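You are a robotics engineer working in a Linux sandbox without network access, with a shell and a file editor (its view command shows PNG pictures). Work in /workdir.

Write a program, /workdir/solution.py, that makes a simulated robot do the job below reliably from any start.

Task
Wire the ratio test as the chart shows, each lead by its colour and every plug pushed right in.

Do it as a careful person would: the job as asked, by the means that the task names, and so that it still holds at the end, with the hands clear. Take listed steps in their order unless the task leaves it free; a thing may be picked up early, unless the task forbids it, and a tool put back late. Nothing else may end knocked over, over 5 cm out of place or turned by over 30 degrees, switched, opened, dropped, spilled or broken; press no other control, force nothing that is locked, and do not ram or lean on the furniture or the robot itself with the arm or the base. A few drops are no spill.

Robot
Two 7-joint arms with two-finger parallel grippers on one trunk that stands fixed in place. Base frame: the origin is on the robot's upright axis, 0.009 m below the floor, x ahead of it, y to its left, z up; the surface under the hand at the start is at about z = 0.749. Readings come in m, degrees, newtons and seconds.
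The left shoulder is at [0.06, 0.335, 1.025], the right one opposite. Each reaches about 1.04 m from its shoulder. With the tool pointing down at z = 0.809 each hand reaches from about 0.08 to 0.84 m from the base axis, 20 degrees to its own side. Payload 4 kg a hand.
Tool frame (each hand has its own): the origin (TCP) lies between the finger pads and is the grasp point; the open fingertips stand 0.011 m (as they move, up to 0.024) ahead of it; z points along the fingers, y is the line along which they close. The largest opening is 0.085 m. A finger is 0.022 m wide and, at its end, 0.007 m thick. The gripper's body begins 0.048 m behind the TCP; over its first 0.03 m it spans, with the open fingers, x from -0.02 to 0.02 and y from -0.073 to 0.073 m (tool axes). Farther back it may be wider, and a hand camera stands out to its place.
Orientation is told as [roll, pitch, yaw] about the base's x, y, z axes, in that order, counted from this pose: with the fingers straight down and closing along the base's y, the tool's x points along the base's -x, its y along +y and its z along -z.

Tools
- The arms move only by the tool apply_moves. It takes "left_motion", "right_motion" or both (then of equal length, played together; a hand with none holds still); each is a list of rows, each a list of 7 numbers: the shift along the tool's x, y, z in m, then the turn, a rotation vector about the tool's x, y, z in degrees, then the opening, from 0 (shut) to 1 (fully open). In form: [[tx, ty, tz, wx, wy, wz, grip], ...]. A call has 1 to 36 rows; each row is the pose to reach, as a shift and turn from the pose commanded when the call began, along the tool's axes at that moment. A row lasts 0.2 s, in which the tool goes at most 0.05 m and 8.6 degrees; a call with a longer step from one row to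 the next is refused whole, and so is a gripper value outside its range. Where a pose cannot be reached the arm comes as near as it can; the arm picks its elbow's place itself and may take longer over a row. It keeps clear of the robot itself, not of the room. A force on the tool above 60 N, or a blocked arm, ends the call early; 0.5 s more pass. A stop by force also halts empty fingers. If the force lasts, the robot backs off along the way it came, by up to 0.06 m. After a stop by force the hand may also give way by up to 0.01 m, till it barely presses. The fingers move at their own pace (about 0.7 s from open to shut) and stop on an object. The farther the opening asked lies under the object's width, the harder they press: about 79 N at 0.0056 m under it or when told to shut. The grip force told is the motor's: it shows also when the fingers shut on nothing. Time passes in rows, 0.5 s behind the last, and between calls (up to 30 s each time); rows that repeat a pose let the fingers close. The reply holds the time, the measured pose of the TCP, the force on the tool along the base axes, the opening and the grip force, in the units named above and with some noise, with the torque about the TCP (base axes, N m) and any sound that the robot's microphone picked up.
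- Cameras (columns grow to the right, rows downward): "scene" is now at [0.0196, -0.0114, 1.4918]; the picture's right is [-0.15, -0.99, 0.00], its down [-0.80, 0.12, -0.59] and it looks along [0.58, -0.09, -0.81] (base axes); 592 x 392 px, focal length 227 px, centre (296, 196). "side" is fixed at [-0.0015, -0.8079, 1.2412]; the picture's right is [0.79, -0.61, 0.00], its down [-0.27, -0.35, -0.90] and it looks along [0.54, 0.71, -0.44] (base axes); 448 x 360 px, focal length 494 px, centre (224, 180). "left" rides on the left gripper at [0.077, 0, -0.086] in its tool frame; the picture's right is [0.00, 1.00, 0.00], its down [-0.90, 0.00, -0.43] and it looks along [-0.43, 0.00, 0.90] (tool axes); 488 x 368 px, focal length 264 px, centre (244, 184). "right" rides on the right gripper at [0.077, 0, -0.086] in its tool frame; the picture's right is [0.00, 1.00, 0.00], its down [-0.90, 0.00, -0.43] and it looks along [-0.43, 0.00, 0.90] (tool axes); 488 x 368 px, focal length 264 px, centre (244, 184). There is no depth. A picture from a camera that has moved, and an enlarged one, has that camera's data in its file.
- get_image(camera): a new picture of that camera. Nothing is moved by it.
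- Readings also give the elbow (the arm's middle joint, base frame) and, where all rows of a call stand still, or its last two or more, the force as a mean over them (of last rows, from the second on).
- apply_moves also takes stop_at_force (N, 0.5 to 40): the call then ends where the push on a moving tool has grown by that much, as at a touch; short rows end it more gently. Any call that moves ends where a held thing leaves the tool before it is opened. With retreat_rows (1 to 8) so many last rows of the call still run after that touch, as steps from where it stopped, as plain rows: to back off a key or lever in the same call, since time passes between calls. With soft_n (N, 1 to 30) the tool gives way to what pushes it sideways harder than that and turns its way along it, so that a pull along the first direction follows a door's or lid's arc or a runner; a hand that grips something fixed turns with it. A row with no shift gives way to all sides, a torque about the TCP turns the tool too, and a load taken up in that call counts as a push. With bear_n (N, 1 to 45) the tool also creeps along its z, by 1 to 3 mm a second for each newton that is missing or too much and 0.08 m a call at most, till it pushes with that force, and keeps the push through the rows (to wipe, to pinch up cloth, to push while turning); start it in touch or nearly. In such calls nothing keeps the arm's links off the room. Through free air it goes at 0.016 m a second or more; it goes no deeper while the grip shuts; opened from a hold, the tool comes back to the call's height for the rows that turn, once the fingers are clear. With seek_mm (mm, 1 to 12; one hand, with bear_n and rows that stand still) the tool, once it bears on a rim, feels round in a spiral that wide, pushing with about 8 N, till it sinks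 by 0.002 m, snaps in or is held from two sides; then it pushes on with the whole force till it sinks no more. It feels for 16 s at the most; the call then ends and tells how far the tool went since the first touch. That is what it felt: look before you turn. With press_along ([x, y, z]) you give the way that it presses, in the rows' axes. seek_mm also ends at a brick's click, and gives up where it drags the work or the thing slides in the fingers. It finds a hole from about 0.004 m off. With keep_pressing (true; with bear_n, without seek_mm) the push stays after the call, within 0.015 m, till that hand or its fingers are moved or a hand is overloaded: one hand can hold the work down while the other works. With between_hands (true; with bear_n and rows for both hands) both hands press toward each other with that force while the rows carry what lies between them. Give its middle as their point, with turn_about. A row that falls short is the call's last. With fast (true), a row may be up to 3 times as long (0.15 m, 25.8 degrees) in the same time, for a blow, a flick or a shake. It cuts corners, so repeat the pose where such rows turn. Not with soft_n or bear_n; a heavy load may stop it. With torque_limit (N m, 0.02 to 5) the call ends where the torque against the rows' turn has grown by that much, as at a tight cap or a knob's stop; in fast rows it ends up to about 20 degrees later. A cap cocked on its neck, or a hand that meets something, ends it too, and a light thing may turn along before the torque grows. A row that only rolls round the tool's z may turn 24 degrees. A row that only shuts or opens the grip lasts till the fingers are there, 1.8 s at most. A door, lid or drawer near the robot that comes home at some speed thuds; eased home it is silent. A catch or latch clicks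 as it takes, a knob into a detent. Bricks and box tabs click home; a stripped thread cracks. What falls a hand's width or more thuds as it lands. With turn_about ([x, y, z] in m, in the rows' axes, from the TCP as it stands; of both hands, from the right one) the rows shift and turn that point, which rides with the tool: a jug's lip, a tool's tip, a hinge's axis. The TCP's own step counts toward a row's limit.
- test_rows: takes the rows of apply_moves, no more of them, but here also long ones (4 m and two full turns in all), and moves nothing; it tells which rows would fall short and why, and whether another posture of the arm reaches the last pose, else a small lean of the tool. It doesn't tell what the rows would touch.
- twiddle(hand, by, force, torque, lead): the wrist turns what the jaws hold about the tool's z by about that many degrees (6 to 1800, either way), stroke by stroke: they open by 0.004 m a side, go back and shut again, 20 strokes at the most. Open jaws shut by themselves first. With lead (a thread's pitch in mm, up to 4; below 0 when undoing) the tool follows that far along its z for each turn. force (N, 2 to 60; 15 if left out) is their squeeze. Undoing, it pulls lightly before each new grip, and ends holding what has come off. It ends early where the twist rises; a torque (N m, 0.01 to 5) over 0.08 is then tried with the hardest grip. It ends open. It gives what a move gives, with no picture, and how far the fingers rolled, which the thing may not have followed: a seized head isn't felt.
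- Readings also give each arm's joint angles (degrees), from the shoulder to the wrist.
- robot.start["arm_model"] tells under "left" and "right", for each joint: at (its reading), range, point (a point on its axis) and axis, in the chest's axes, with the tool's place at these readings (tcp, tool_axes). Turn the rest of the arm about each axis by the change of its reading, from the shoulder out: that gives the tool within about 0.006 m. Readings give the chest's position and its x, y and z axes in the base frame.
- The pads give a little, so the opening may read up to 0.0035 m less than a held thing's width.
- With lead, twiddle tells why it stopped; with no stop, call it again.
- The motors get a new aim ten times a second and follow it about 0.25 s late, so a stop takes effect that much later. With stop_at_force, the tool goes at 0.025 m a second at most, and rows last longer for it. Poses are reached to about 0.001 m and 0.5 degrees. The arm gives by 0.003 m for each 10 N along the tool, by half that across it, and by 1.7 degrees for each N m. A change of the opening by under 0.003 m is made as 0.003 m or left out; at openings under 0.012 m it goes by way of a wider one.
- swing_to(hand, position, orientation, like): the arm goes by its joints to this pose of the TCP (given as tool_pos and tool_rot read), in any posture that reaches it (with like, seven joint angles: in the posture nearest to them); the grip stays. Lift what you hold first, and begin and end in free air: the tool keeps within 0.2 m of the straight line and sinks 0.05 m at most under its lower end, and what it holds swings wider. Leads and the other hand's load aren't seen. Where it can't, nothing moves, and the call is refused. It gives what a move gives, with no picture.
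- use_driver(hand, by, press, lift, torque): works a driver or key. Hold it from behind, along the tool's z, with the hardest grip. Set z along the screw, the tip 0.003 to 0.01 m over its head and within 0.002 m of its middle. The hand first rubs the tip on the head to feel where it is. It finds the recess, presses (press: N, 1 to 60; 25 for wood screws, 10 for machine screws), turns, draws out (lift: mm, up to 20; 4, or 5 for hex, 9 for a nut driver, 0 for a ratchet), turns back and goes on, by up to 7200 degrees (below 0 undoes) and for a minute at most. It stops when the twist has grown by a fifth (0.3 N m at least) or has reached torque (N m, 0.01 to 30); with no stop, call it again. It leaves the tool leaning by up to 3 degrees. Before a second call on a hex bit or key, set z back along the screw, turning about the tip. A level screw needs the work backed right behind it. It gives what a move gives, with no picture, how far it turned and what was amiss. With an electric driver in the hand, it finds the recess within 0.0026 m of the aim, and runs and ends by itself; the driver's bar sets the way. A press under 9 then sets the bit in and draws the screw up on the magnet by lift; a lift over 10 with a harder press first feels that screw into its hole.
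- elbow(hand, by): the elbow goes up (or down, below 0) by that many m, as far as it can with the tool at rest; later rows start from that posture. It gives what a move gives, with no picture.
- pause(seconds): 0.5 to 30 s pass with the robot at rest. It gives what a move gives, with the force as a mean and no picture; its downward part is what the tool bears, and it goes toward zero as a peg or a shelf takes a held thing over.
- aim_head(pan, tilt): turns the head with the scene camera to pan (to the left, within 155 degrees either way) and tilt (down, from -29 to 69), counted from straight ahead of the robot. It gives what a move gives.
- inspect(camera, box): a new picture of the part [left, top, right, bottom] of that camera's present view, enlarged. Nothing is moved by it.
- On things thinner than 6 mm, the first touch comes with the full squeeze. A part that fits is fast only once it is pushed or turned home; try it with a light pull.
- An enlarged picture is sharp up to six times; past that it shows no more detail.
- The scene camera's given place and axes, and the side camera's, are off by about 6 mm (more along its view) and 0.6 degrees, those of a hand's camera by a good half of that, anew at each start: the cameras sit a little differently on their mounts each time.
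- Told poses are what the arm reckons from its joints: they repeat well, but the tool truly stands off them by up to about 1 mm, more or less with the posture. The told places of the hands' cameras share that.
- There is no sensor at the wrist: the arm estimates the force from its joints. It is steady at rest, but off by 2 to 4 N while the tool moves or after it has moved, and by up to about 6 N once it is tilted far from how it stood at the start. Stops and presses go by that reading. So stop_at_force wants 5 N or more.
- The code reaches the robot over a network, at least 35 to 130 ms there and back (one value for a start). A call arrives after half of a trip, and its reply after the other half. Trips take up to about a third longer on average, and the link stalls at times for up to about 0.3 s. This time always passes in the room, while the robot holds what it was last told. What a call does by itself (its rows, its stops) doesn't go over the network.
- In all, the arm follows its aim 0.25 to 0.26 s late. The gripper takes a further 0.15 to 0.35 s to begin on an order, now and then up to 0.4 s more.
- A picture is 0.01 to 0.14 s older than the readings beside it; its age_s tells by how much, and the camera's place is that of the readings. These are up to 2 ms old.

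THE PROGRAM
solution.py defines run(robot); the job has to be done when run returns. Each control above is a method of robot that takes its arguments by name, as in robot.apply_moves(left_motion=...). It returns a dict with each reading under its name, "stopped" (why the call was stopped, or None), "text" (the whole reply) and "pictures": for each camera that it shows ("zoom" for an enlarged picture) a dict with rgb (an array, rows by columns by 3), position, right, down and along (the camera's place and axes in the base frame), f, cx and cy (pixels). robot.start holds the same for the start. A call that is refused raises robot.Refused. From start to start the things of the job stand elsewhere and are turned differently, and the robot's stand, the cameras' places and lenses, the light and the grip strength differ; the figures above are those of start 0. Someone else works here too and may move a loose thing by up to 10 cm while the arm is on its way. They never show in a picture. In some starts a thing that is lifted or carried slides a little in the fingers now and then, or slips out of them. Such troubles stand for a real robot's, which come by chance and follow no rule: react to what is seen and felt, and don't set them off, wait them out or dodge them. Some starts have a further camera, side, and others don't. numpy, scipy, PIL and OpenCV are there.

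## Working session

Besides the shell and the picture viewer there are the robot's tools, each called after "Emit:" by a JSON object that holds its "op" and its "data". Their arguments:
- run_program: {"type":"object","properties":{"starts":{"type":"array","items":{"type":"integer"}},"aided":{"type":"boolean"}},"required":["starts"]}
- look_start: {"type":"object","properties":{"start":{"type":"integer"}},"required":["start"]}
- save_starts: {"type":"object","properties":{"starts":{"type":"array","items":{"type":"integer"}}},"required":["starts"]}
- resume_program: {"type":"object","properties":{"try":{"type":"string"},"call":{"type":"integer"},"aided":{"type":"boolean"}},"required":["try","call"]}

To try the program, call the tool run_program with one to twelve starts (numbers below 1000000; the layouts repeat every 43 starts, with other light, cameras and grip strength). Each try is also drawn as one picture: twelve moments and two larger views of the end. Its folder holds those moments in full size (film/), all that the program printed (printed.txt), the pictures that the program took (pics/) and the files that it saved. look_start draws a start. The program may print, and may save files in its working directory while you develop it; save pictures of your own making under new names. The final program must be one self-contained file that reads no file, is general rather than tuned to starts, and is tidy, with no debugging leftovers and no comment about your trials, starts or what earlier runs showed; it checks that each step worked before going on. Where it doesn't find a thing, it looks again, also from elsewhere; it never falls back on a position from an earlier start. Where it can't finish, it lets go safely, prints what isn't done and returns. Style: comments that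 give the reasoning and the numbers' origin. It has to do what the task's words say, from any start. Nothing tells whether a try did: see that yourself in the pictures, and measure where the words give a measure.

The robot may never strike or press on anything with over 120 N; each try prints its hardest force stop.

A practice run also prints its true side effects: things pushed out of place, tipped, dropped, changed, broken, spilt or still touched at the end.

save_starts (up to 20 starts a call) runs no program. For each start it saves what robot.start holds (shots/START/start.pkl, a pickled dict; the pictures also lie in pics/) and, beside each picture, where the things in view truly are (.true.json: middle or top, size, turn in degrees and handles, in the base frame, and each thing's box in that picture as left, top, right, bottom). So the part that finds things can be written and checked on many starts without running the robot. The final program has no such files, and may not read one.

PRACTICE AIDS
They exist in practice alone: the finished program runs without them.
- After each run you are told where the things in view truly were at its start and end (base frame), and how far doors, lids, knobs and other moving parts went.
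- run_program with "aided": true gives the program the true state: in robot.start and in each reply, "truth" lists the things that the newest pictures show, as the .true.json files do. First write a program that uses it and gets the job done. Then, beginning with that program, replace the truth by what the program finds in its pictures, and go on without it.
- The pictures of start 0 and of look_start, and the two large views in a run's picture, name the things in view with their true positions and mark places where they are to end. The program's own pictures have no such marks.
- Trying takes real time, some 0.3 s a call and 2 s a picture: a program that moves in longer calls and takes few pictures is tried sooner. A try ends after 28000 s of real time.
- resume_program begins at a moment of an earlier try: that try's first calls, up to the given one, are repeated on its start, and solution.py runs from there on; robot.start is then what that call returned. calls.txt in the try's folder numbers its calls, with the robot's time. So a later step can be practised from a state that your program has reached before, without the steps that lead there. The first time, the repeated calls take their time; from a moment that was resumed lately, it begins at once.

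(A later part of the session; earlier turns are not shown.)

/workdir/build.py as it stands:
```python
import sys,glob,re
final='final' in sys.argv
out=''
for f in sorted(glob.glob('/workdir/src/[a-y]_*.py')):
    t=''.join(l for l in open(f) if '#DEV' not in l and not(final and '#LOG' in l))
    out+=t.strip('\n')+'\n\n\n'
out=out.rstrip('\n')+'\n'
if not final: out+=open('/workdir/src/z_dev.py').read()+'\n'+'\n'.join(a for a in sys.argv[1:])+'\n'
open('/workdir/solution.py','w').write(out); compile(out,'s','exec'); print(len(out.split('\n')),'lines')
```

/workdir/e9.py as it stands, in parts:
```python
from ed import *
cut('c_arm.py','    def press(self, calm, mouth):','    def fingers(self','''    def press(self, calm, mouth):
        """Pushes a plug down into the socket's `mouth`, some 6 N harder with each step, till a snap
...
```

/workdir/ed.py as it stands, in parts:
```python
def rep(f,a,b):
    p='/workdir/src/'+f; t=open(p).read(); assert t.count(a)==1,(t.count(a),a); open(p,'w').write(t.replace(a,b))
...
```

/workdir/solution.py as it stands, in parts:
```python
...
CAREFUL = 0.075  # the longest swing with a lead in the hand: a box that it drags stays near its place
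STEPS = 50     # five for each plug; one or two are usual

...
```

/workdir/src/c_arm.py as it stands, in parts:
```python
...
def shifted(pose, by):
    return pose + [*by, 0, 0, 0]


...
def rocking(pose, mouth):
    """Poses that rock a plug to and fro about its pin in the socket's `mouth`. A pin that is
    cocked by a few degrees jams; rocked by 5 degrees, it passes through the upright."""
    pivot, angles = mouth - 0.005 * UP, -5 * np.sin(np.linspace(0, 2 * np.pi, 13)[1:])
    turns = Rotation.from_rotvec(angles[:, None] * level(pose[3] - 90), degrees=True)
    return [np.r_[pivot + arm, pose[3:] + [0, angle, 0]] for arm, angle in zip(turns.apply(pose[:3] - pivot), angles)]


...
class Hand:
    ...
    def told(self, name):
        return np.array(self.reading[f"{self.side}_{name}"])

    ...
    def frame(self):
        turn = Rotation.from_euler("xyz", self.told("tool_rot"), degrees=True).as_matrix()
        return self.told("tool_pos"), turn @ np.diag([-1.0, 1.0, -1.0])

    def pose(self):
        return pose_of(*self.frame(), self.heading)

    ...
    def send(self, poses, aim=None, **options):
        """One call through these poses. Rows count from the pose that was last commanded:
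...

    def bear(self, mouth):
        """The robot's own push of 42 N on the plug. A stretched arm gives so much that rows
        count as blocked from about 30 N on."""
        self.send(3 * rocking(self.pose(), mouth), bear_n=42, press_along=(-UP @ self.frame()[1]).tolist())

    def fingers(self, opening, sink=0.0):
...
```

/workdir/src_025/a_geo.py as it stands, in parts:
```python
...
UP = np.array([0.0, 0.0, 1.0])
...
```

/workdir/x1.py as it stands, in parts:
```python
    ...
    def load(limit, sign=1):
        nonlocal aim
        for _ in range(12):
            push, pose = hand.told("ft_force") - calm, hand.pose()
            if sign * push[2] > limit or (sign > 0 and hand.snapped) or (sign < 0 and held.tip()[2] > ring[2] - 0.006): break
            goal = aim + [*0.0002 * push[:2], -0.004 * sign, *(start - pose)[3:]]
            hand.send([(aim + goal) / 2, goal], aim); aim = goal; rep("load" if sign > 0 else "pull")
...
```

```bash
cd /workdir && tail -n +331 src/f_job.py
```

```text
        """Poses to carry the piece to, the best first, so that its lead's `stuck` end trails
        at least 8 cm and into the open."""
        places = Sheet(piece.place, 0, 0.4, 0.4, 0.01).points().reshape(-1, 3)
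        cord = length(piece.place - stuck) + 0.01
        trail = short(np.linalg.norm(places - stuck, axis=1), cord)
        lands = stuck + (places - stuck) * (trail / (trail + cord))[:, None]
        costs = (np.linalg.norm(places - piece.place, axis=1) + 0.3 * self.cramped(lands) + 8 * short(0.08, trail)
                 + 0.5 * self.cramped(places) + 5 * self.overstretch(piece, places, TETHER - cord))
        return [shifted(pose, places[k] - piece.place) for k in np.argsort(costs)[:120:3]]

    def room(self, own):
        """For each cell of the bench's map, how far the bare mat reaches round it, the cells `own` aside."""
        return distances(heights_of(np.where(own, MAT, self.bench.map), self.bench.sheet) == 0, self.bench.sheet)

    def awkward(self, places, number):
        """How far these places lie outside the easy reach of the hands that serve this socket:
        with the fingers down, that is 0.34 to 0.58 m from the shoulder."""
        spans = [np.linalg.norm((places - hand.arm.points[0])[:, :2], axis=1) for hand in self.takers(number)]
        return np.min([short(span, 0.58) + short(0.34, span) for span in spans], axis=0)

    def clear_places(self, plug, pose, number):
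        """Poses in which to let go of the plug, the best first: with bare mat round it, and
        where a hand can take it again the right way for this socket."""
        bench, sheet, obstacles = self.bench, self.bench.sheet, self.bench.obstacles()
        room = self.room((bench.map == plug.colour) & (np.linalg.norm(sheet.points() - plug.place, axis=-1) < 0.1))
        places = Sheet(plug.place, 0, 0.4, 0.7, 0.015).points().reshape(-1, 3)
        shifts = places - plug.place
        moves = np.linalg.norm(shifts, axis=1)
        base = (moves + 2 * short(0.02, moves) + self.cramped(places) + 30 * self.overstretch(plug, places, TETHER)
                + 8 * self.awkward(places, number) + 12 * short(0.026, sheet.sample(room, places))
                + short(0, shifts @ level(plug.heading)))  # a cord that is pushed springs back
        options = []
        for turn in range(-90, 91, 30):
            pin = level(plug.heading + turn)
            camera = np.linalg.norm((places[:, None] - 0.1 * pin - obstacles)[..., :2], axis=-1).min(axis=1)
            costs = (base + 6 * short(0.012, sheet.sample(room, places + TIP * pin))
                     + 6 * short(0.065, camera) + abs(turn) / 800)
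            options += [(costs[k], k, turn) for k in np.argsort(costs)[:10]]
        for _, k, turn in sorted(options):
            if self.in_reach(pose_at(places[k], plug.heading + turn + 180, PICK_TILT), self.takers(number)):
                yield pose + [*shifts[k], turn, 0, 0]

    def hoist(self, plan, pose):
        """The way that lifts a lead till it hangs free (the leads hang 0.33 to 0.43 m from the
        hand), and lets it down on top of the others: steeply till its free plug has landed to one
        side of the socket, then aslant, so that the cord is laid out. The cord's arch will draw
        that plug a few centimetres toward the socket."""
        bench, number, colour = self.bench, plan.step.number, plan.step.piece.colour
        socket, ahead = bench.socket(number), level(bench.heading)
        places = np.array([socket + reach * level(bench.heading + 180 + side * turn)
                           for reach in (0.23, TETHER) for side in (1, -1) for turn in (30, 40, 50, 60)])
        span = np.linalg.norm((places - plan.hand.arm.points[0])[:, :2], axis=1)
        costs = (self.cramped(places) + self.cramped(0.8 * places + 0.2 * socket) + 20 * short(span, 0.78)
                 + 4 * self.awkward(places, sum(WIRING[colour]) - number)
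                 + 6 * short(0.04, bench.sheet.sample(self.room(bench.map == colour), places)))
        landing, front = pose_at(places[costs.argmin()], 0, 0), self.in_front(plan.over)
        middle = pose_at(bench.middle - 0.17 * ahead, 0, 0)
        log("   NOTE hoist", landing[:2].round(2))  #LOG
        return [self.raised((pose + 2 * middle) / 3, 0.52),
                *(self.raised(landing + part * (front - landing), height)
                  for part, height in ((-0.15, 0.44), (0.1, 0.31), (0.85, 0.11)))]

    def lay_down(self, plan, piece, pose):
        """Carries the piece to a better place, or as far as its lead lets it, and lets go there."""
        hand, stuck = plan.hand, plan.step.stuck
        height = max(0.04, hand.pose()[2] - self.bench.z)
        start = self.raised(hand.pose(), height)
        places = self.clear_places(piece, pose, plan.step.number) if stuck is None else self.pulls(piece, pose, stuck)
        place = next((p for p in places if hand.arm.strain(hand.joints(), [start, p])[0] < 0.9), pose)
        log("   NOTE lay", (place - pose)[[0, 1, 3]].round(2))  #LOG
        hand.go(start, step=0.015)
        try:
            hand.go(self.raised(place, height), self.raised(place, 0.03), step=0.01, stop_at_force=9)
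        except Trouble:
            log("   NOTE taut")  #LOG
            hand.go(0.85 * hand.pose() + 0.15 * start)
        hand.feel(hand.pose()[2] - self.bench.z, 5, step=0.004)
        hand.fingers(0.024)

    # ---- plugging in

    def sight_socket(self, held, number, heading, touch=None):
        """From 2 cm up, where one close picture shows both the pin and the socket under it.
        Returns the socket's place, or None, and whether the pin shows."""
        hand, socket = held.hand, self.bench.socket(number)
        hand.creep(held.upright(socket + 0.02 * UP + 0.004 * level(heading), heading))
        picture = hand.camera.zoom(held.tip() - 0.004 * hand.frame()[1][:, 0], 5.5)
        shows = held.measure(picture, touch)
        ring = find_ring(picture, socket, self.bench.scale, SOCKET_IS_RED[number])
        if ring is not None: mark(picture, [picture.project(ring)]); log("   ring off", ((ring - socket) * 1e3).round(1))  #LOG
        if ring is None or not shows: log("   NOTE", "-ring" * (ring is None) + "-pin" * (not shows))  #LOG
        return ring, shows

    def touch_panel(self, held, place, heading):
        """Sets the pin's tip down on the panel there, and lifts it again."""
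        hand = held.hand
        hand.creep(held.upright(place + 0.009 * UP, heading))
        if not hand.feel(0.024, 5):
            raise Trouble("the pin didn't find the panel")
        log("   NOTE at", round((held.tip()[2] - place[2]) * 1e3, 1))  #LOG
        touch = (*hand.frame(), place[2])
        hand.go(shifted(hand.pose(), 0.008 * UP))
        return touch

    def sweep(self, held, number, heading, way):
        """Draws the pin low over the socket, `way` degrees from straight back, to push a cord
        off it: from and to as far as the arm and the plugs that are in allow."""
        hand, socket, obstacles = held.hand, self.bench.socket(number), self.bench.obstacles()

        def end(turn):
            # Toward the back the panel is flat for 3 cm; toward the front there is free air.
            for reach in np.linspace(0.09 if abs(wrap(turn)) > 100 else 0.028, 0, 7):
                place = socket + reach * level(self.bench.box_of(number).heading + turn)
                pose = held.upright(place + 0.002 * UP, heading)
                if gripper_gap(pose, obstacles) > 0.001 and hand.arm.strain(hand.joints(), [hand.pose(), pose])[0] < 0.95:
                    break
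            return pose
        first, last = end(way + 180), end(way)
        log("   NOTE sweep", way)  #LOG
        hand.go(shifted(hand.pose(), 0.03 * UP), shifted(first, 0.045 * UP), shifted(first, 0.015 * UP), step=0.015)
        hand.send(list(between([hand.pose(), first, last], 0.005, 8)), stop_at_force=6)
        hand.go(shifted(hand.pose(), 0.035 * UP), step=0.01)

    def start_pin(self, held, ring, heading, tries):
        """Brings the pin into the socket's mouth. Returns the force reading in free air just over
        it, or None if the pin stood on something instead. The mouth takes a pin that is 1.5 mm
        off, and between the pads the tip can only be off along the fingers."""
        hand = held.hand
        for offset in (0, 0.0025, -0.0025, 0.005, -0.005)[:tries]:
            over = ring + 0.003 * UP + offset * level(heading)
            for _ in range(4):
                if length(held.tip() - over) > 0.002 or length((held.tip() - over)[:2]) > 0.0004:
                    hand.go(held.upright(over, heading), step=0.005)
            calm = hand.told("ft_force")
            hand.feel(0.016, 7, step=0.0015)
            log("   sunk", round((ring[2] - held.tip()[2]) * 1e3, 1))  #LOG
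            if ring[2] - held.tip()[2] > 0.0025:
                return calm
            hand.go(shifted(hand.pose(), 0.004 * UP))
        return None

    def push_home(self, held, ring, heading, calm):
        """Pushes the started plug in till it snaps; if it won't, twists it out again. Tells whether
        it stays in: a box lifts from 12 N on, so a plug that holds against 8 N is left there."""
        hand = held.hand
        for again in (False, True):
            if again:  # The plug stands in the socket by itself: take it anew, deeper between the pads.
                hand.fingers(0.02)
                hand.creep(pose_at(ring + 0.005 * level(heading) + 0.024 * UP, heading, 90 + PICK_TILT))
                held.state = np.array([0.0, -0.005, 0.0])
                if hand.fingers(0.0) < 0.008:
                    raise Trouble("the plug fell out of its socket")
            hand.press(calm, ring)
            if again and not hand.snapped:
                hand.bear(ring)
            log("   home", round((ring[2] - held.tip()[2]) * 1e3, 1), hand.snapped)  #LOG
            if hand.snapped:
                return True
        log("   NOTE twist out")  #LOG
        return bool(hand.send([hand.pose() + [0, 0, 0.001 * k, 6 * np.sin(k), 0, 0] for k in range(1, 36)], stop_at_force=8))

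    def plug_in(self, held, number, heading):
        """The camera tells the tip's line of sight but hardly how far along it the tip is, so
        the tip first touches the panel beside the socket's disc. After that, one picture gives
        the step from tip to socket, whatever the camera's errors. Whatever goes wrong here is
        most likely a cord in the way, so the socket is swept between tries."""
        held.hand.snapped = False
        for way, side in ((None, 0), (0, 180), (180, 0), (30, 180), (150, 30), (-150, -30)):
            if way is not None:
                self.sweep(held, number, heading, way)
            first, showed = self.sight_socket(held, number, heading)
            if first is not None and not showed:
                held.assume_tipped()
            touch = self.touch_panel(held, self.bench.socket(number) + 0.012 * level(heading + side), heading)
            ring, shows = self.sight_socket(held, number, heading, touch)
            ring = first if ring is None else ring
            if ring is not None:
                calm = self.start_pin(held, ring, heading, 3 if shows else 5)
                if calm is not None and self.push_home(held, ring, heading, calm):
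                    return
        raise Trouble("the plug doesn't go into its socket")

    def withdraw(self, hand):
        """Lets go and goes to rest: from a socket first back and to the front, then up."""
        if hand.opening == 0:
            hand.fingers(0.02)
        pose = hand.pose()
        if pose[4] > 45:
            back = shifted(pose, -0.02 * tool_frame(pose)[1][:, 2])
            hand.send(list(between([pose, back, shifted(back, 0.04 * UP)], 0.01, 8)))
            hand.park(self.in_front(back), self.raised(self.in_front(back), 0.28), stride=0.13)
        else:
            hand.send(list(between([pose, shifted(pose, 0.06 * UP)], 0.02, 8)))
            hand.park(self.raised(pose, 0.26), stride=0.13)

    def carry_out(self, plan):
        bench, hand, step = self.bench, plan.hand, plan.step
        self.tried.append(step.piece)
        if step.action == "rake":
            return self.rake(plan)
        if step.action == "fetch":
            return self.fetch(plan)
        piece, grip = self.pick(plan)
        depth = bite(grip.pose, piece, bench.z)
        # A wider grip than the plug's has caught something else as well.
        if plan.over is None or depth < FIRM or abs(grip.pose[4] - PICK_TILT) > 5 or hand.width() > 0.0138:
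            self.lay_down(plan, piece, grip.pose)
            return
        lifted, high, front = self.raised(grip.pose, 0.05), self.in_front(grip.pose), self.in_front(plan.over)
        hand.go(lifted, step=0.02)
        posture = hand.joints()
        try:
            hand.glide([high, *(self.hoist(plan, high) if step.action == "hoist" else []), front, plan.over], plan.posture, CAREFUL)
            self.plug_in(Held(hand, bench.scale, -grip.slide, 0.0085 - depth), step.number, plan.over[3])
        except (Trouble, self.robot.Refused):
            import sys; log("   NOTE", sys.exc_info()[1])  #LOG
            if hand.opening == 0 and hand.width() > EMPTY:
                if length((hand.pose() - lifted)[:3]) > 0.02:
                    now = self.raised(hand.pose(), 0.16)
                    hand.glide([now, self.in_front(now), high, lifted], posture, CAREFUL)
                self.lay_down(plan, piece, grip.pose)
            return
        bench.seated[step.number] = piece.colour
        self.snapped[step.number] = hand.snapped
        self.tried = [other for other in self.tried if other.colour != piece.colour]

    def clear_off(self, hand):
        """Brings the hand to rest; where something stops it on its way, from there again."""
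        for _ in range(4):
            try:
                return self.withdraw(hand)
            except (Trouble, self.robot.Refused):
                import sys; log("TROUBLE withdraw", sys.exc_info()[1])  #LOG
                hand.fingers(0.03)  # a cord may be caught between them
        raise Trouble(f"the {hand.side} hand doesn't get clear")

    def find_instruments(self):
        """Surveys the bench; if the sockets aren't all seen or were moved meanwhile, again,
        with the head turned another way."""
        for aim in (None, (0, 54), (15, 48), (-15, 60)):
            try:
                for hand in self.hands:
                    hand.park()
                if aim:
                    self.bench.aim(*aim)
                return self.bench.survey()
            except (Trouble, self.robot.Refused) as trouble:
                log("TROUBLE survey", trouble)  #LOG
                reason = str(trouble)
        raise Trouble(reason)

    def work(self):
        bench = self.bench
        self.find_instruments()
        bench.look()
        for _ in range(STEPS):
            plan = self.next_plan()
            if plan is None:
                bench.look(by_hands=True)
                plan = self.next_plan()
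            if plan is None:
                raise Trouble("no loose plug or cord is in sight and in reach")
            try:
                self.carry_out(plan)
            except (Trouble, self.robot.Refused):
                import sys; log("TROUBLE", sys.exc_info()[1])  #LOG
                pass  # the next look shows what is left to do, and this piece counts as tried
            self.clear_off(plan.hand)
            bench.look()
            if len(bench.seated) == len(SOCKETS):
                print("steps", _ + 1)  #LOG
                return
        raise Trouble("too many steps went wrong")


def run(robot):
    job = Job(robot)
    try:
        job.work()
    except (Trouble, robot.Refused) as trouble:
        missing = [f"{COLOURS[colour]} in {SOCKETS[number]}" for colour in WIRING for number in job.free_sockets(colour)]
        print(f"Stopped: {trouble}. Not plugged in: {', '.join(missing) or 'nothing'}.")
    for number in job.bench.seated:
        if not job.snapped[number]:
            print(f"The plug in {SOCKETS[number]} sticks and may not be right in.")
```

```bash
cd /workdir && cat t5.py | head -40; cat sm.py; cat lg.sh; ls runs | tail -12
```

```text
from dv import *
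from f_job import *
def bench_of(s):
    L=open(rundir(s)+'/log.txt').read(); b=Bench.__new__(Bench); b.seated={}
    mounts={m[0]:np.r_[np.array(m[1].split(),float)/1e3,np.radians(np.array(m[2].split(),float))] for m in re.findall(r'mount (\w+) \[(.*?)\] \[(.*?)\]',L)}
    m=re.search(r' scale (\S+) z (\S+) (\[\(.*\)\])',L); b.scale,b.z=float(m[1]),float(m[2]); pl=[]
    for (o,h),spec in zip(eval(m[3]),INSTRUMENTS):
        n=len(spec[0]); pl+=[np.array(o)+level(h+90)*PITCH*b.scale*((n-1)/2-k) for k in range(n)]
    pl=np.array(pl); b.instruments=[Instrument(sp,pl,b.scale,[]) for sp in INSTRUMENTS]
    b.middle=pl.mean(0); b.heading=heading_of(pl[:4].mean(0)-pl[6:].mean(0))-90; b.mounts=mounts
    return b
if __name__=='__main__':
  ims=[]; builtins.log=lambda *a:None
  for s in ('014_start4','014_start1','014_start2','014_start5'):
    P=pics(s); b=bench_of(s); L=open(rundir(s)+'/log.txt').read(); old={int(m[0]):m[1:] for m in re.findall(r'\|(\d+)\]    pin \d+ \(.*\) (\S+) (\d+) (\d+)',L)}; D=[]
    for i,p in enumerate(P):
        if p and p['camera']!='scene' and p['f']>1000:
            pic=Picture(p,np.zeros(6)); r=find_pin(pic,pic.position+0.152*pic.ray([245,160]))
            d=None if r is None or i not in old else np.array([r[0][0],r[0][1]-.5,r[1]+.5])-np.array(old[i],float)
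            if d is None or abs(d).max()>4:
                im=p['rgb'].copy()
                if r: [cv2.drawMarker(im,(round(r[0][0]),round(v)),(0,255,255),0,15,3) for v in (r[0][1],r[1])]
                ims.append(cv2.resize(im[:300,174:314],(60,128),interpolation=cv2.INTER_AREA))
            else: D.append(d)
    print(s,len(D),np.mean(D,0).round(1),np.std(D,0).round(1))
    i=int(re.search(r'\|(\d+)\]   plan',L)[1]); I=[j for j in range(i-3,i+1)]; sh=b.floor_sheet(0.001)
    m=b.labels([Picture(P[j],b.mounts['scene']) for j in I],sh); out=''
    T={tuple(t['centre']):t['name'] for j in I for t in P[j]['truth'] if t['name'].endswith('plug')}
    for c in range(5):
        F=find_plugs(m,sh,c,(sh.points()-b.middle)@level(b.heading)>-0.31); used=[]
        for t,n in T.items():
            if n.startswith(COLOURS[c]):
                f=min(F,key=lambda f:length(f.place-t)); d=np.array(t)-f.place; used.append(id(f)); out+=' %s(%.0f,%.0f %.2f)'%(n[:3],d@level(f.heading)*1e3-6,d@level(f.heading+90)*1e3,f.score)
        out+=' x%.2f'%max([f.score for f in F if id(f) not in used],default=0)
    print(out)
  save('a',mont(ims,20))
import sys,re
from dv import rundir
# sm.py start[:from:to] ... compact per-step summary
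for a in sys.argv[1:]:
    s,*r=a.split(':'); steps=[]
    for l in open(rundir(s)+'/log.txt'):
        m=re.match(r'\[(\d+)\|(\d+)\] +(\w+) (.*)',l)
        if not m: continue
        k,t=m[3],re.sub(r' +',' ',m[4]).replace('[ ','[').replace(' ]',']').replace('. ',' ').replace('.]',']').replace('array','').replace('0.','.')
        if k=='plan': steps.append(f'{m[1]}|{m[2]} '+m[4].split('[')[0]+re.sub(r' +',' ','['+m[4].split('[',1)[1]).replace('. ',' ').replace('[ ','[').replace(' ]',']'))
        elif not steps: continue
        elif k=='near': steps[-1]+=' n'+re.sub(r' +',' ',m[4].split('(')[0]).replace('. ',' ').replace('.]',']').replace('[ ','[').strip()
        elif k=='touch' and ' ' in t: steps[-1]+=' t'+m[4].replace(' 0.0','/')
        elif k=='held': steps[-1]+=' h'+str([round(float(v)) for v in m[4].split(']')[0][1:].split()]).replace(' ','')
        elif k in('sunk','home'): steps[-1]+=f' {k} '+m[4].replace(' True','!').replace(' False','?')
        elif k=='NOTE' and m[4].startswith('at '): steps[-1]+=' @'+m[4][3:]
        elif k=='NOTE': steps[-1]+=' '+re.sub(r' +',' ',m[4])
        elif k=='TROUBLE': steps[-1]+=' !!'+re.sub(r'stopped in row \d+ \(\w+ hand\): ','',m[4])[:28]
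    print('==',rundir(s)[14:],len(steps))
    for i,x in list(enumerate(steps))[slice(*[int(v) for v in r]) if r else slice(None)]:
        if r or not x.endswith('!'): print(i,x[:420])
#!/bin/bash
# lg.sh RUN FROM TO : compact log lines by call number
awk -F'[][|]' -v a=$2 -v b=$3 '$2>=a && $2<=b' runs/$1/log.txt | grep -v -e MARK -e follow | sed -E 's/ +/ /g; s/\[ /[/g; s/ \]/]/g; s/\[[-0-9 ]{15,}\]//; s/stopped in row ([0-9]+) \([a-z ]+\):/STOP\1/; s/the force on the tool changed.*//' | cut -c1-${4:-150}
022_start12
023_start12
024_start12
025_start14
025_start16
025_start18
025_start20
025_start21
025_start22
025_start23
025_start9
026_start16
```

```bash
cd /workdir && python3 - <<'E'
import json,glob,numpy as np
T=json.load(open(glob.glob('shots/16/pics/*scene*.true.json')[0]))
T=T if isinstance(T,list) else T.get('things',T)
S=[(t['name'],np.array(t.get('centre',t.get('top')))) for t in T if 'socket' in t['name'].lower() or 'terminal' in t['name'].lower()]
S.sort(key=lambda s:-s[1][1])
print([n for n,_ in S][:3],np.round([np.linalg.norm(a[1]-b[1])*1e3 for a,b in zip(S,S[1:])],1))
E
```

```text
[] []
```

```bash
cd /workdir && python3 - <<'E'
import json,glob,numpy as np
T=json.load(open(glob.glob('shots/16/pics/*scene*.true.json')[0]))
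T=T if isinstance(T,list) else T.get('things',T)
for t in T:
    if 'compar' in t['name'].lower(): print(str(t)[:700])
print(sorted({t['name'] for t in T}))
E
grep -m3 "ring off" runs/025_start16/log.txt; grep " scale " runs/025_start16/log.txt | cut -c1-250; grep -m2 "plan " runs/025_start16/log.txt;  ./lg.sh 025_start16 72 100 | grep mv | tail -5; grep " mv " runs/026_start16/log.txt | sed -n 8,9p | cut -c1-100
```

```text
['black lead', 'black plug', 'blue lead', 'blue plug', 'red lead', 'red plug', 'transformer under test', 'white lead', 'white plug', 'yellow lead', 'yellow plug']
[104|27]    ring off [0.2 0.1 0. ]
[109|28]    ring off [0.6 0.2 0. ]
[161|34]    ring off [0.  0.3 0. ]
[76|21]  scale 0.9820623679819538 z 0.7489509421894196 [([0.6559, 0.242, 0.8228], 37.5), ([0.6328, 0.0357, 0.8135], -4.9), ([0.6221, -0.1533, 0.8135], -11.6), ([0.6104, -0.3023, 0.823], -8.8)] [4 4 6 6 3 4 6 5 4 4]
[80|25]   plan red 2 r 1.0 [ 0.46 -0.3 ] [124. -15.   0.] 19
[139|32]   plan red 0 r -21.8 [0.45 0.09] [  2. -15.   0.] 37
[87|26] mv r 4 [0.458 -0.305 0.773 124.5 -15. 0.] err [0.3 -0.9 0.2 0.1 -0.1 0.1] F [0. 0.4 -2.8] 0.0168  114.3
[88|26] mv r 1 [0.458 -0.305 0.772 124.5 -15. 0.] err [0.6 0.3 0.2 -0.2 -0.1 -0.4] F [0.6 0.3 -2.5] 0.0168  115.0
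[89|26] mv r 11 [0.458 -0.305 0.74 124.304 -15.1 -0.386] err [-0.3 1.1 15.8 -0. 0.1 0.1] F [-0.3 -0.9 -0.5] 0.0168  STOP8 
[90|26] mv r 4 [0.458 -0.304 0.753 124.278 -15. -0.29] err [-1.6 -2. 2.1 0. 0.1 0.2] F [-4. 0.1 4.7] 0.012  118.5
[91|26] mv r 3 [0.456 -0.306 0.799 124.326 -14.9 -0.097] err [1.6 0.8 -2.1 -0. -0.1 -0.2] F [-0.5 1.2 -1.3] 0.012  119.7
[31|8]   mv r 7 [ 0.64   0.095  0.867 19.1   75.     0.   ] err [-0.2  0.5  0.3 -0.   0.1  0.1] F [-
[33|9]   mv r 3 [ 0.647  0.098  0.855 19.1   76.911  0.   ] err [ 0.2 -0.   0.3  0.  -0.2 -0. ] F [-
```

```bash
cd /workdir && sed -i 's/\*((n-1)\/2-k) for k in range(n)\]/*([.5,-.5] if n==2 else [1.75,.75,-.75,-1.75])[k] for k in range(n)]/' t5.py && python3 rs.py 025_start16:0 && sed -i 's/^STEPS = 50/STEPS = 2/' solution.py && echo 'Hand.press = lambda *a: None' >> solution.py
```

```text
1853 lines
/workdir/runs/025_start16 call 72 99.8 {}
```

Emit:
{"op": "resume_program", "data": {"try": "025_start16", "call": 72}}

```text
start 16: the program ran to its end; ended at 257 s after 110 calls; force stops 0; side effects: none; picture: runs/027_start16/film.png
truly, at the start (base frame, m): red lead middle [0.429, -0.113, 0.751]; red plug middle [0.435, 0.085, 0.754], turned -164.0 degrees; red plug middle [0.461, -0.31, 0.754], turned 35.0 degrees; black lead middle [0.368, 0.043, 0.75]; black plug middle [0.352, 0.233, 0.754], turned 31.0 degrees; black plug middle [0.373, -0.166, 0.754], turned -25.0 degrees; yellow lead middle [0.508, -0.006, 0.751]; yellow plug middle [0.529, 0.238, 0.754], turned -5.0 degrees; yellow plug middle [0.487, -0.251, 0.754], turned 175.0 degrees; blue lead middle [0.39, 0.025, 0.75]; blue plug middle [0.424, 0.214, 0.754], turned 178.0 degrees; blue plug middle [0.454, -0.171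, 0.754], turned 16.0 degrees; white lead middle [0.49, 0.014, 0.751]; white plug middle [0.489, 0.211, 0.754], turned -179.0 degrees; white plug middle [0.548, -0.167, 0.753], turned 15.0 degrees; transformer under test middle [0.634, -0.306, 0.796], turned -99.0 degrees
truly, at the end (base frame, m): red lead middle [0.613, 0.131, 0.797]; red plug middle [0.442, 0.092, 0.753], turned -77.0 degrees; red plug middle [0.638, 0.104, 0.825], turned -139.0 degrees; black lead middle [0.368, 0.043, 0.75]; black plug middle [0.352, 0.233, 0.754], turned 31.0 degrees; black plug middle [0.373, -0.166, 0.754], turned -24.0 degrees; yellow lead middle [0.508, -0.006, 0.751]; yellow plug middle [0.529, 0.238, 0.754], turned -5.0 degrees; yellow plug middle [0.487, -0.251, 0.754], turned 175.0 degrees; blue lead middle [0.613, -0.156, 0.824]; blue plug middle [0.618, -0.173, 0.825], turned -49.0 degrees; blue plug middle [0.444, -0.18, 0.756], turned 111.0 degrees; white lead middle [0.49, 0.014, 0.751]; white plug middle [0.489, 0.211, 0.754], turned -180.0 degrees; white plug middle [0.548, -0.167, 0.754], turned 14.0 degrees; rating plate middle [0.599, 0.718, 0.766], turned -89.0 degrees
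Stopped: too many steps went wrong. Not plugged in: red in STANDARD S1, black in STANDARD S2, black in COMPARATOR NL, yellow in COMPARATOR XK, yellow in UNDER TEST S1, blue in UNDER TEST S2, white in COMPARATOR XL, white in BURDEN OUT.
```

```bash
cd /workdir && python3 sm.py 027_start16:0:3; grep -B2 -A3 " home " runs/027_start16/log.txt | grep -v MARK | sed -E 's/ +/ /g; s/\[[-0-9 ]{25,}\]//' | cut -c1-200; python3 build.py
```

```text
== 027_start16 2
0 8|7 red 2 r 1.0 [0.46 -0.3] [125 -15 0.] 19 n[-0 -0] -1 0.8 t-0.3/12 h[0,2,-2] @1.2 h[1,2,-2] sunk 4.5 home 4.5? home 21.9!
1 58|14 blue 7 l 1.0 [0.42 0.21] [268 -15 0.] -28 n[1 0] -1 0.74 t-0.0/12 h[0,2,-2] @1.1 h[1,3,-3] sunk 4.4 home 4.4? home 22.2!
[40|10] mv r 11 [ 0.636 0.103 0.836 18.812 77.2 -0.111] err [ 0.3 0.1 7.6 0.1 0.1 -0. ] F [-2.1 -0.6 1.5] 0.012 [ 60 62 14 108 -34 -62 -5] stopped in row 10 (right hand): the force on the tool changed
[40|10] sunk 4.5
[40|10] home 4.5 False
[41|10] mv r 4 [ 0.636 0.103 0.843 18.915 77.301 -0.132] err [0.1 0. 0.1 0. 0. 0. ] F [-2.7 -0.9 1. ] 0.0204 [ 60 62 14 108 -34 -62 -5] 151.3
[42|10] mv r 3 [ 0.643 0.105 0.838 19.1 75. 0. ] err [-0.3 -0.5 -0. -0.2 -0.2 -0.2] F [-1. -1.4 0.1] 0.0204 [ 59 61 14 107 -33 -58 -4] 152.4
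[43|10] mv r 4 [ 0.643 0.105 0.837 18.928 74.801 -0.21 ] err [ 0. -0.1 0.1 0.5 0. 0. ] F [-2.7 -1.1 0.9] 0.012 [ 59 61 14 107 -32 -58 -4] 154.4
[44|10] mv r 36 [ 0.643 0.105 0.838 19.428 74.801 -0.21 ] err [ 2.4 1.2 -12.3 -0.6 4.7 0.2] F [-12. -9.5 40.5] 0.0111 [ 60 67 14 105 -34 -65 -6] snap 162.2
[44|10] home 21.9 True
[45|10] mv r 4 [ 0.646 0.106 0.825 18.8 79.5 0. ] err [-1.4 5. 0. 0.3 -0.8 0. ] F [-12.4 -3.6 38.9] 0.0204 [ 60 66 14 105 -34 -64 -6] 163.9
[46|10] mv r 8 [ 0.626 0.105 0.869 19.1 78.7 0. ] err [ -0.9 -5.4 -35. 0.1 -4. -0.1] F [-2.7 0.2 -1.4] 0.0204 [ 60 61 13 110 -33 -60 -5] 166.1
[47|10] swing r [ 0.53 0.11 0.91 24.9 57.5 10.6 ] [ 54 35 3 120 -29 -35 0] off 1.0 F [-1.9 -1.3 -1.6] 0.0204 168.3
--
[91|17] mv l 11 [ 0.615 -0.172 0.835 -27.698 78.3 -0.02 ] err [ 0.7 -0.4 8.2 -0. 0.4 0. ] F [ 0.5 -2.6 -1.5] 0.012 [ 61 64 12 105 -27 -63 -4] stopped in row 10 (left hand): the force on the tool chang
[91|17] sunk 4.4
[91|17] home 4.4 False
[92|17] mv l 4 [ 0.615 -0.172 0.843 -27.698 78.7 -0.02 ] err [-0. 0. -0. 0. -0.4 -0.2] F [ 0.3 -2.2 -2.6] 0.0204 [ 61 63 12 105 -27 -62 -4] 226.8
[93|17] mv l 3 [ 0.622 -0.176 0.838 -27.6 75. 0. ] err [ 0.1 -0.9 0.7 -0.1 -0.1 0.3] F [ 0.9 -3.3 -3. ] 0.0204 [ 60 62 12 103 -27 -56 -2] 227.9
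[94|17] mv l 4 [ 0.622 -0.176 0.838 -27.741 74.903 0.313] err [ 0.2 1.1 0. -0. 0. 0. ] F [ 1.4 -2.6 -3. ] 0.012 [ 60 62 12 103 -27 -56 -2] 229.9
[95|17] mv l 36 [ 0.623 -0.175 0.838 -27.745 74.904 0.339] err [ 2.6 -1.4 -13.2 0.5 5.5 -0.3] F [-0.8 -2.1 -0.5] 0.0111 [ 60 68 12 101 -28 -65 -4] stopped in row 36 (left hand): the arm was blocked (h
[95|17] home 22.2 True
[96|17] mv l 4 [ 0.625 -0.177 0.825 -27.204 80.4 0.05 ] err [ 0.8 -0.5 -0.2 0. 0.1 -0. ] F [ 0.3 -3. -0.5] 0.0204 [ 60 68 12 101 -28 -65 -4] 239.9
[97|17] mv l 8 [ 0.609 -0.168 0.868 -27.203 80.5 0.033] err [-0.3 0.2 -0.5 -0. -0.1 0. ] F [ 0.7 -1.5 -3.2] 0.0204 [ 61 61 12 107 -29 -65 -3] 242.0
[98|17] swing l [ 0.51 -0.16 0.91 -32.1 60.33 -8.66] [ 56 38 1 118 -25 -38 1] off 1.0 F [ 1.4 -2.1 -2.1] 0.0204 244.3
1853 lines
```

```bash
cd /workdir && python3 - <<'E'
from ed import *
rep('c_arm.py','''    def bear(self, mouth):
        """The robot's own push of 42 N on the plug. A stretched arm gives so much that rows
        count as blocked from about 30 N on."""
        self.send(3 * rocking(self.pose(), mouth), bear_n=42, press_along=(-UP @ self.frame()[1]).tolist())
''','''    def bear(self, calm, mouth):
        """The robot's own push of 42 N on the plug; then takes the load off. A stretched arm
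        gives so much that plain rows count as blocked from about 30 N on."""
        self.send(3 * rocking(self.pose(), mouth), bear_n=42, press_along=(-UP @ self.frame()[1]).tolist())
        for _ in range(4):
            push = self.told("ft_force") - calm
            if push[2] > 5:
                self.send([shifted(self.pose(), push * [0.0002, 0.0002, 0.0006])] * 2)
''')
rep('f_job.py','hand.bear(ring)','hand.bear(calm, ring)')
E
python3 build.py; rm -rf src_028; cp -r src src_028
```

```text
1857 lines
```

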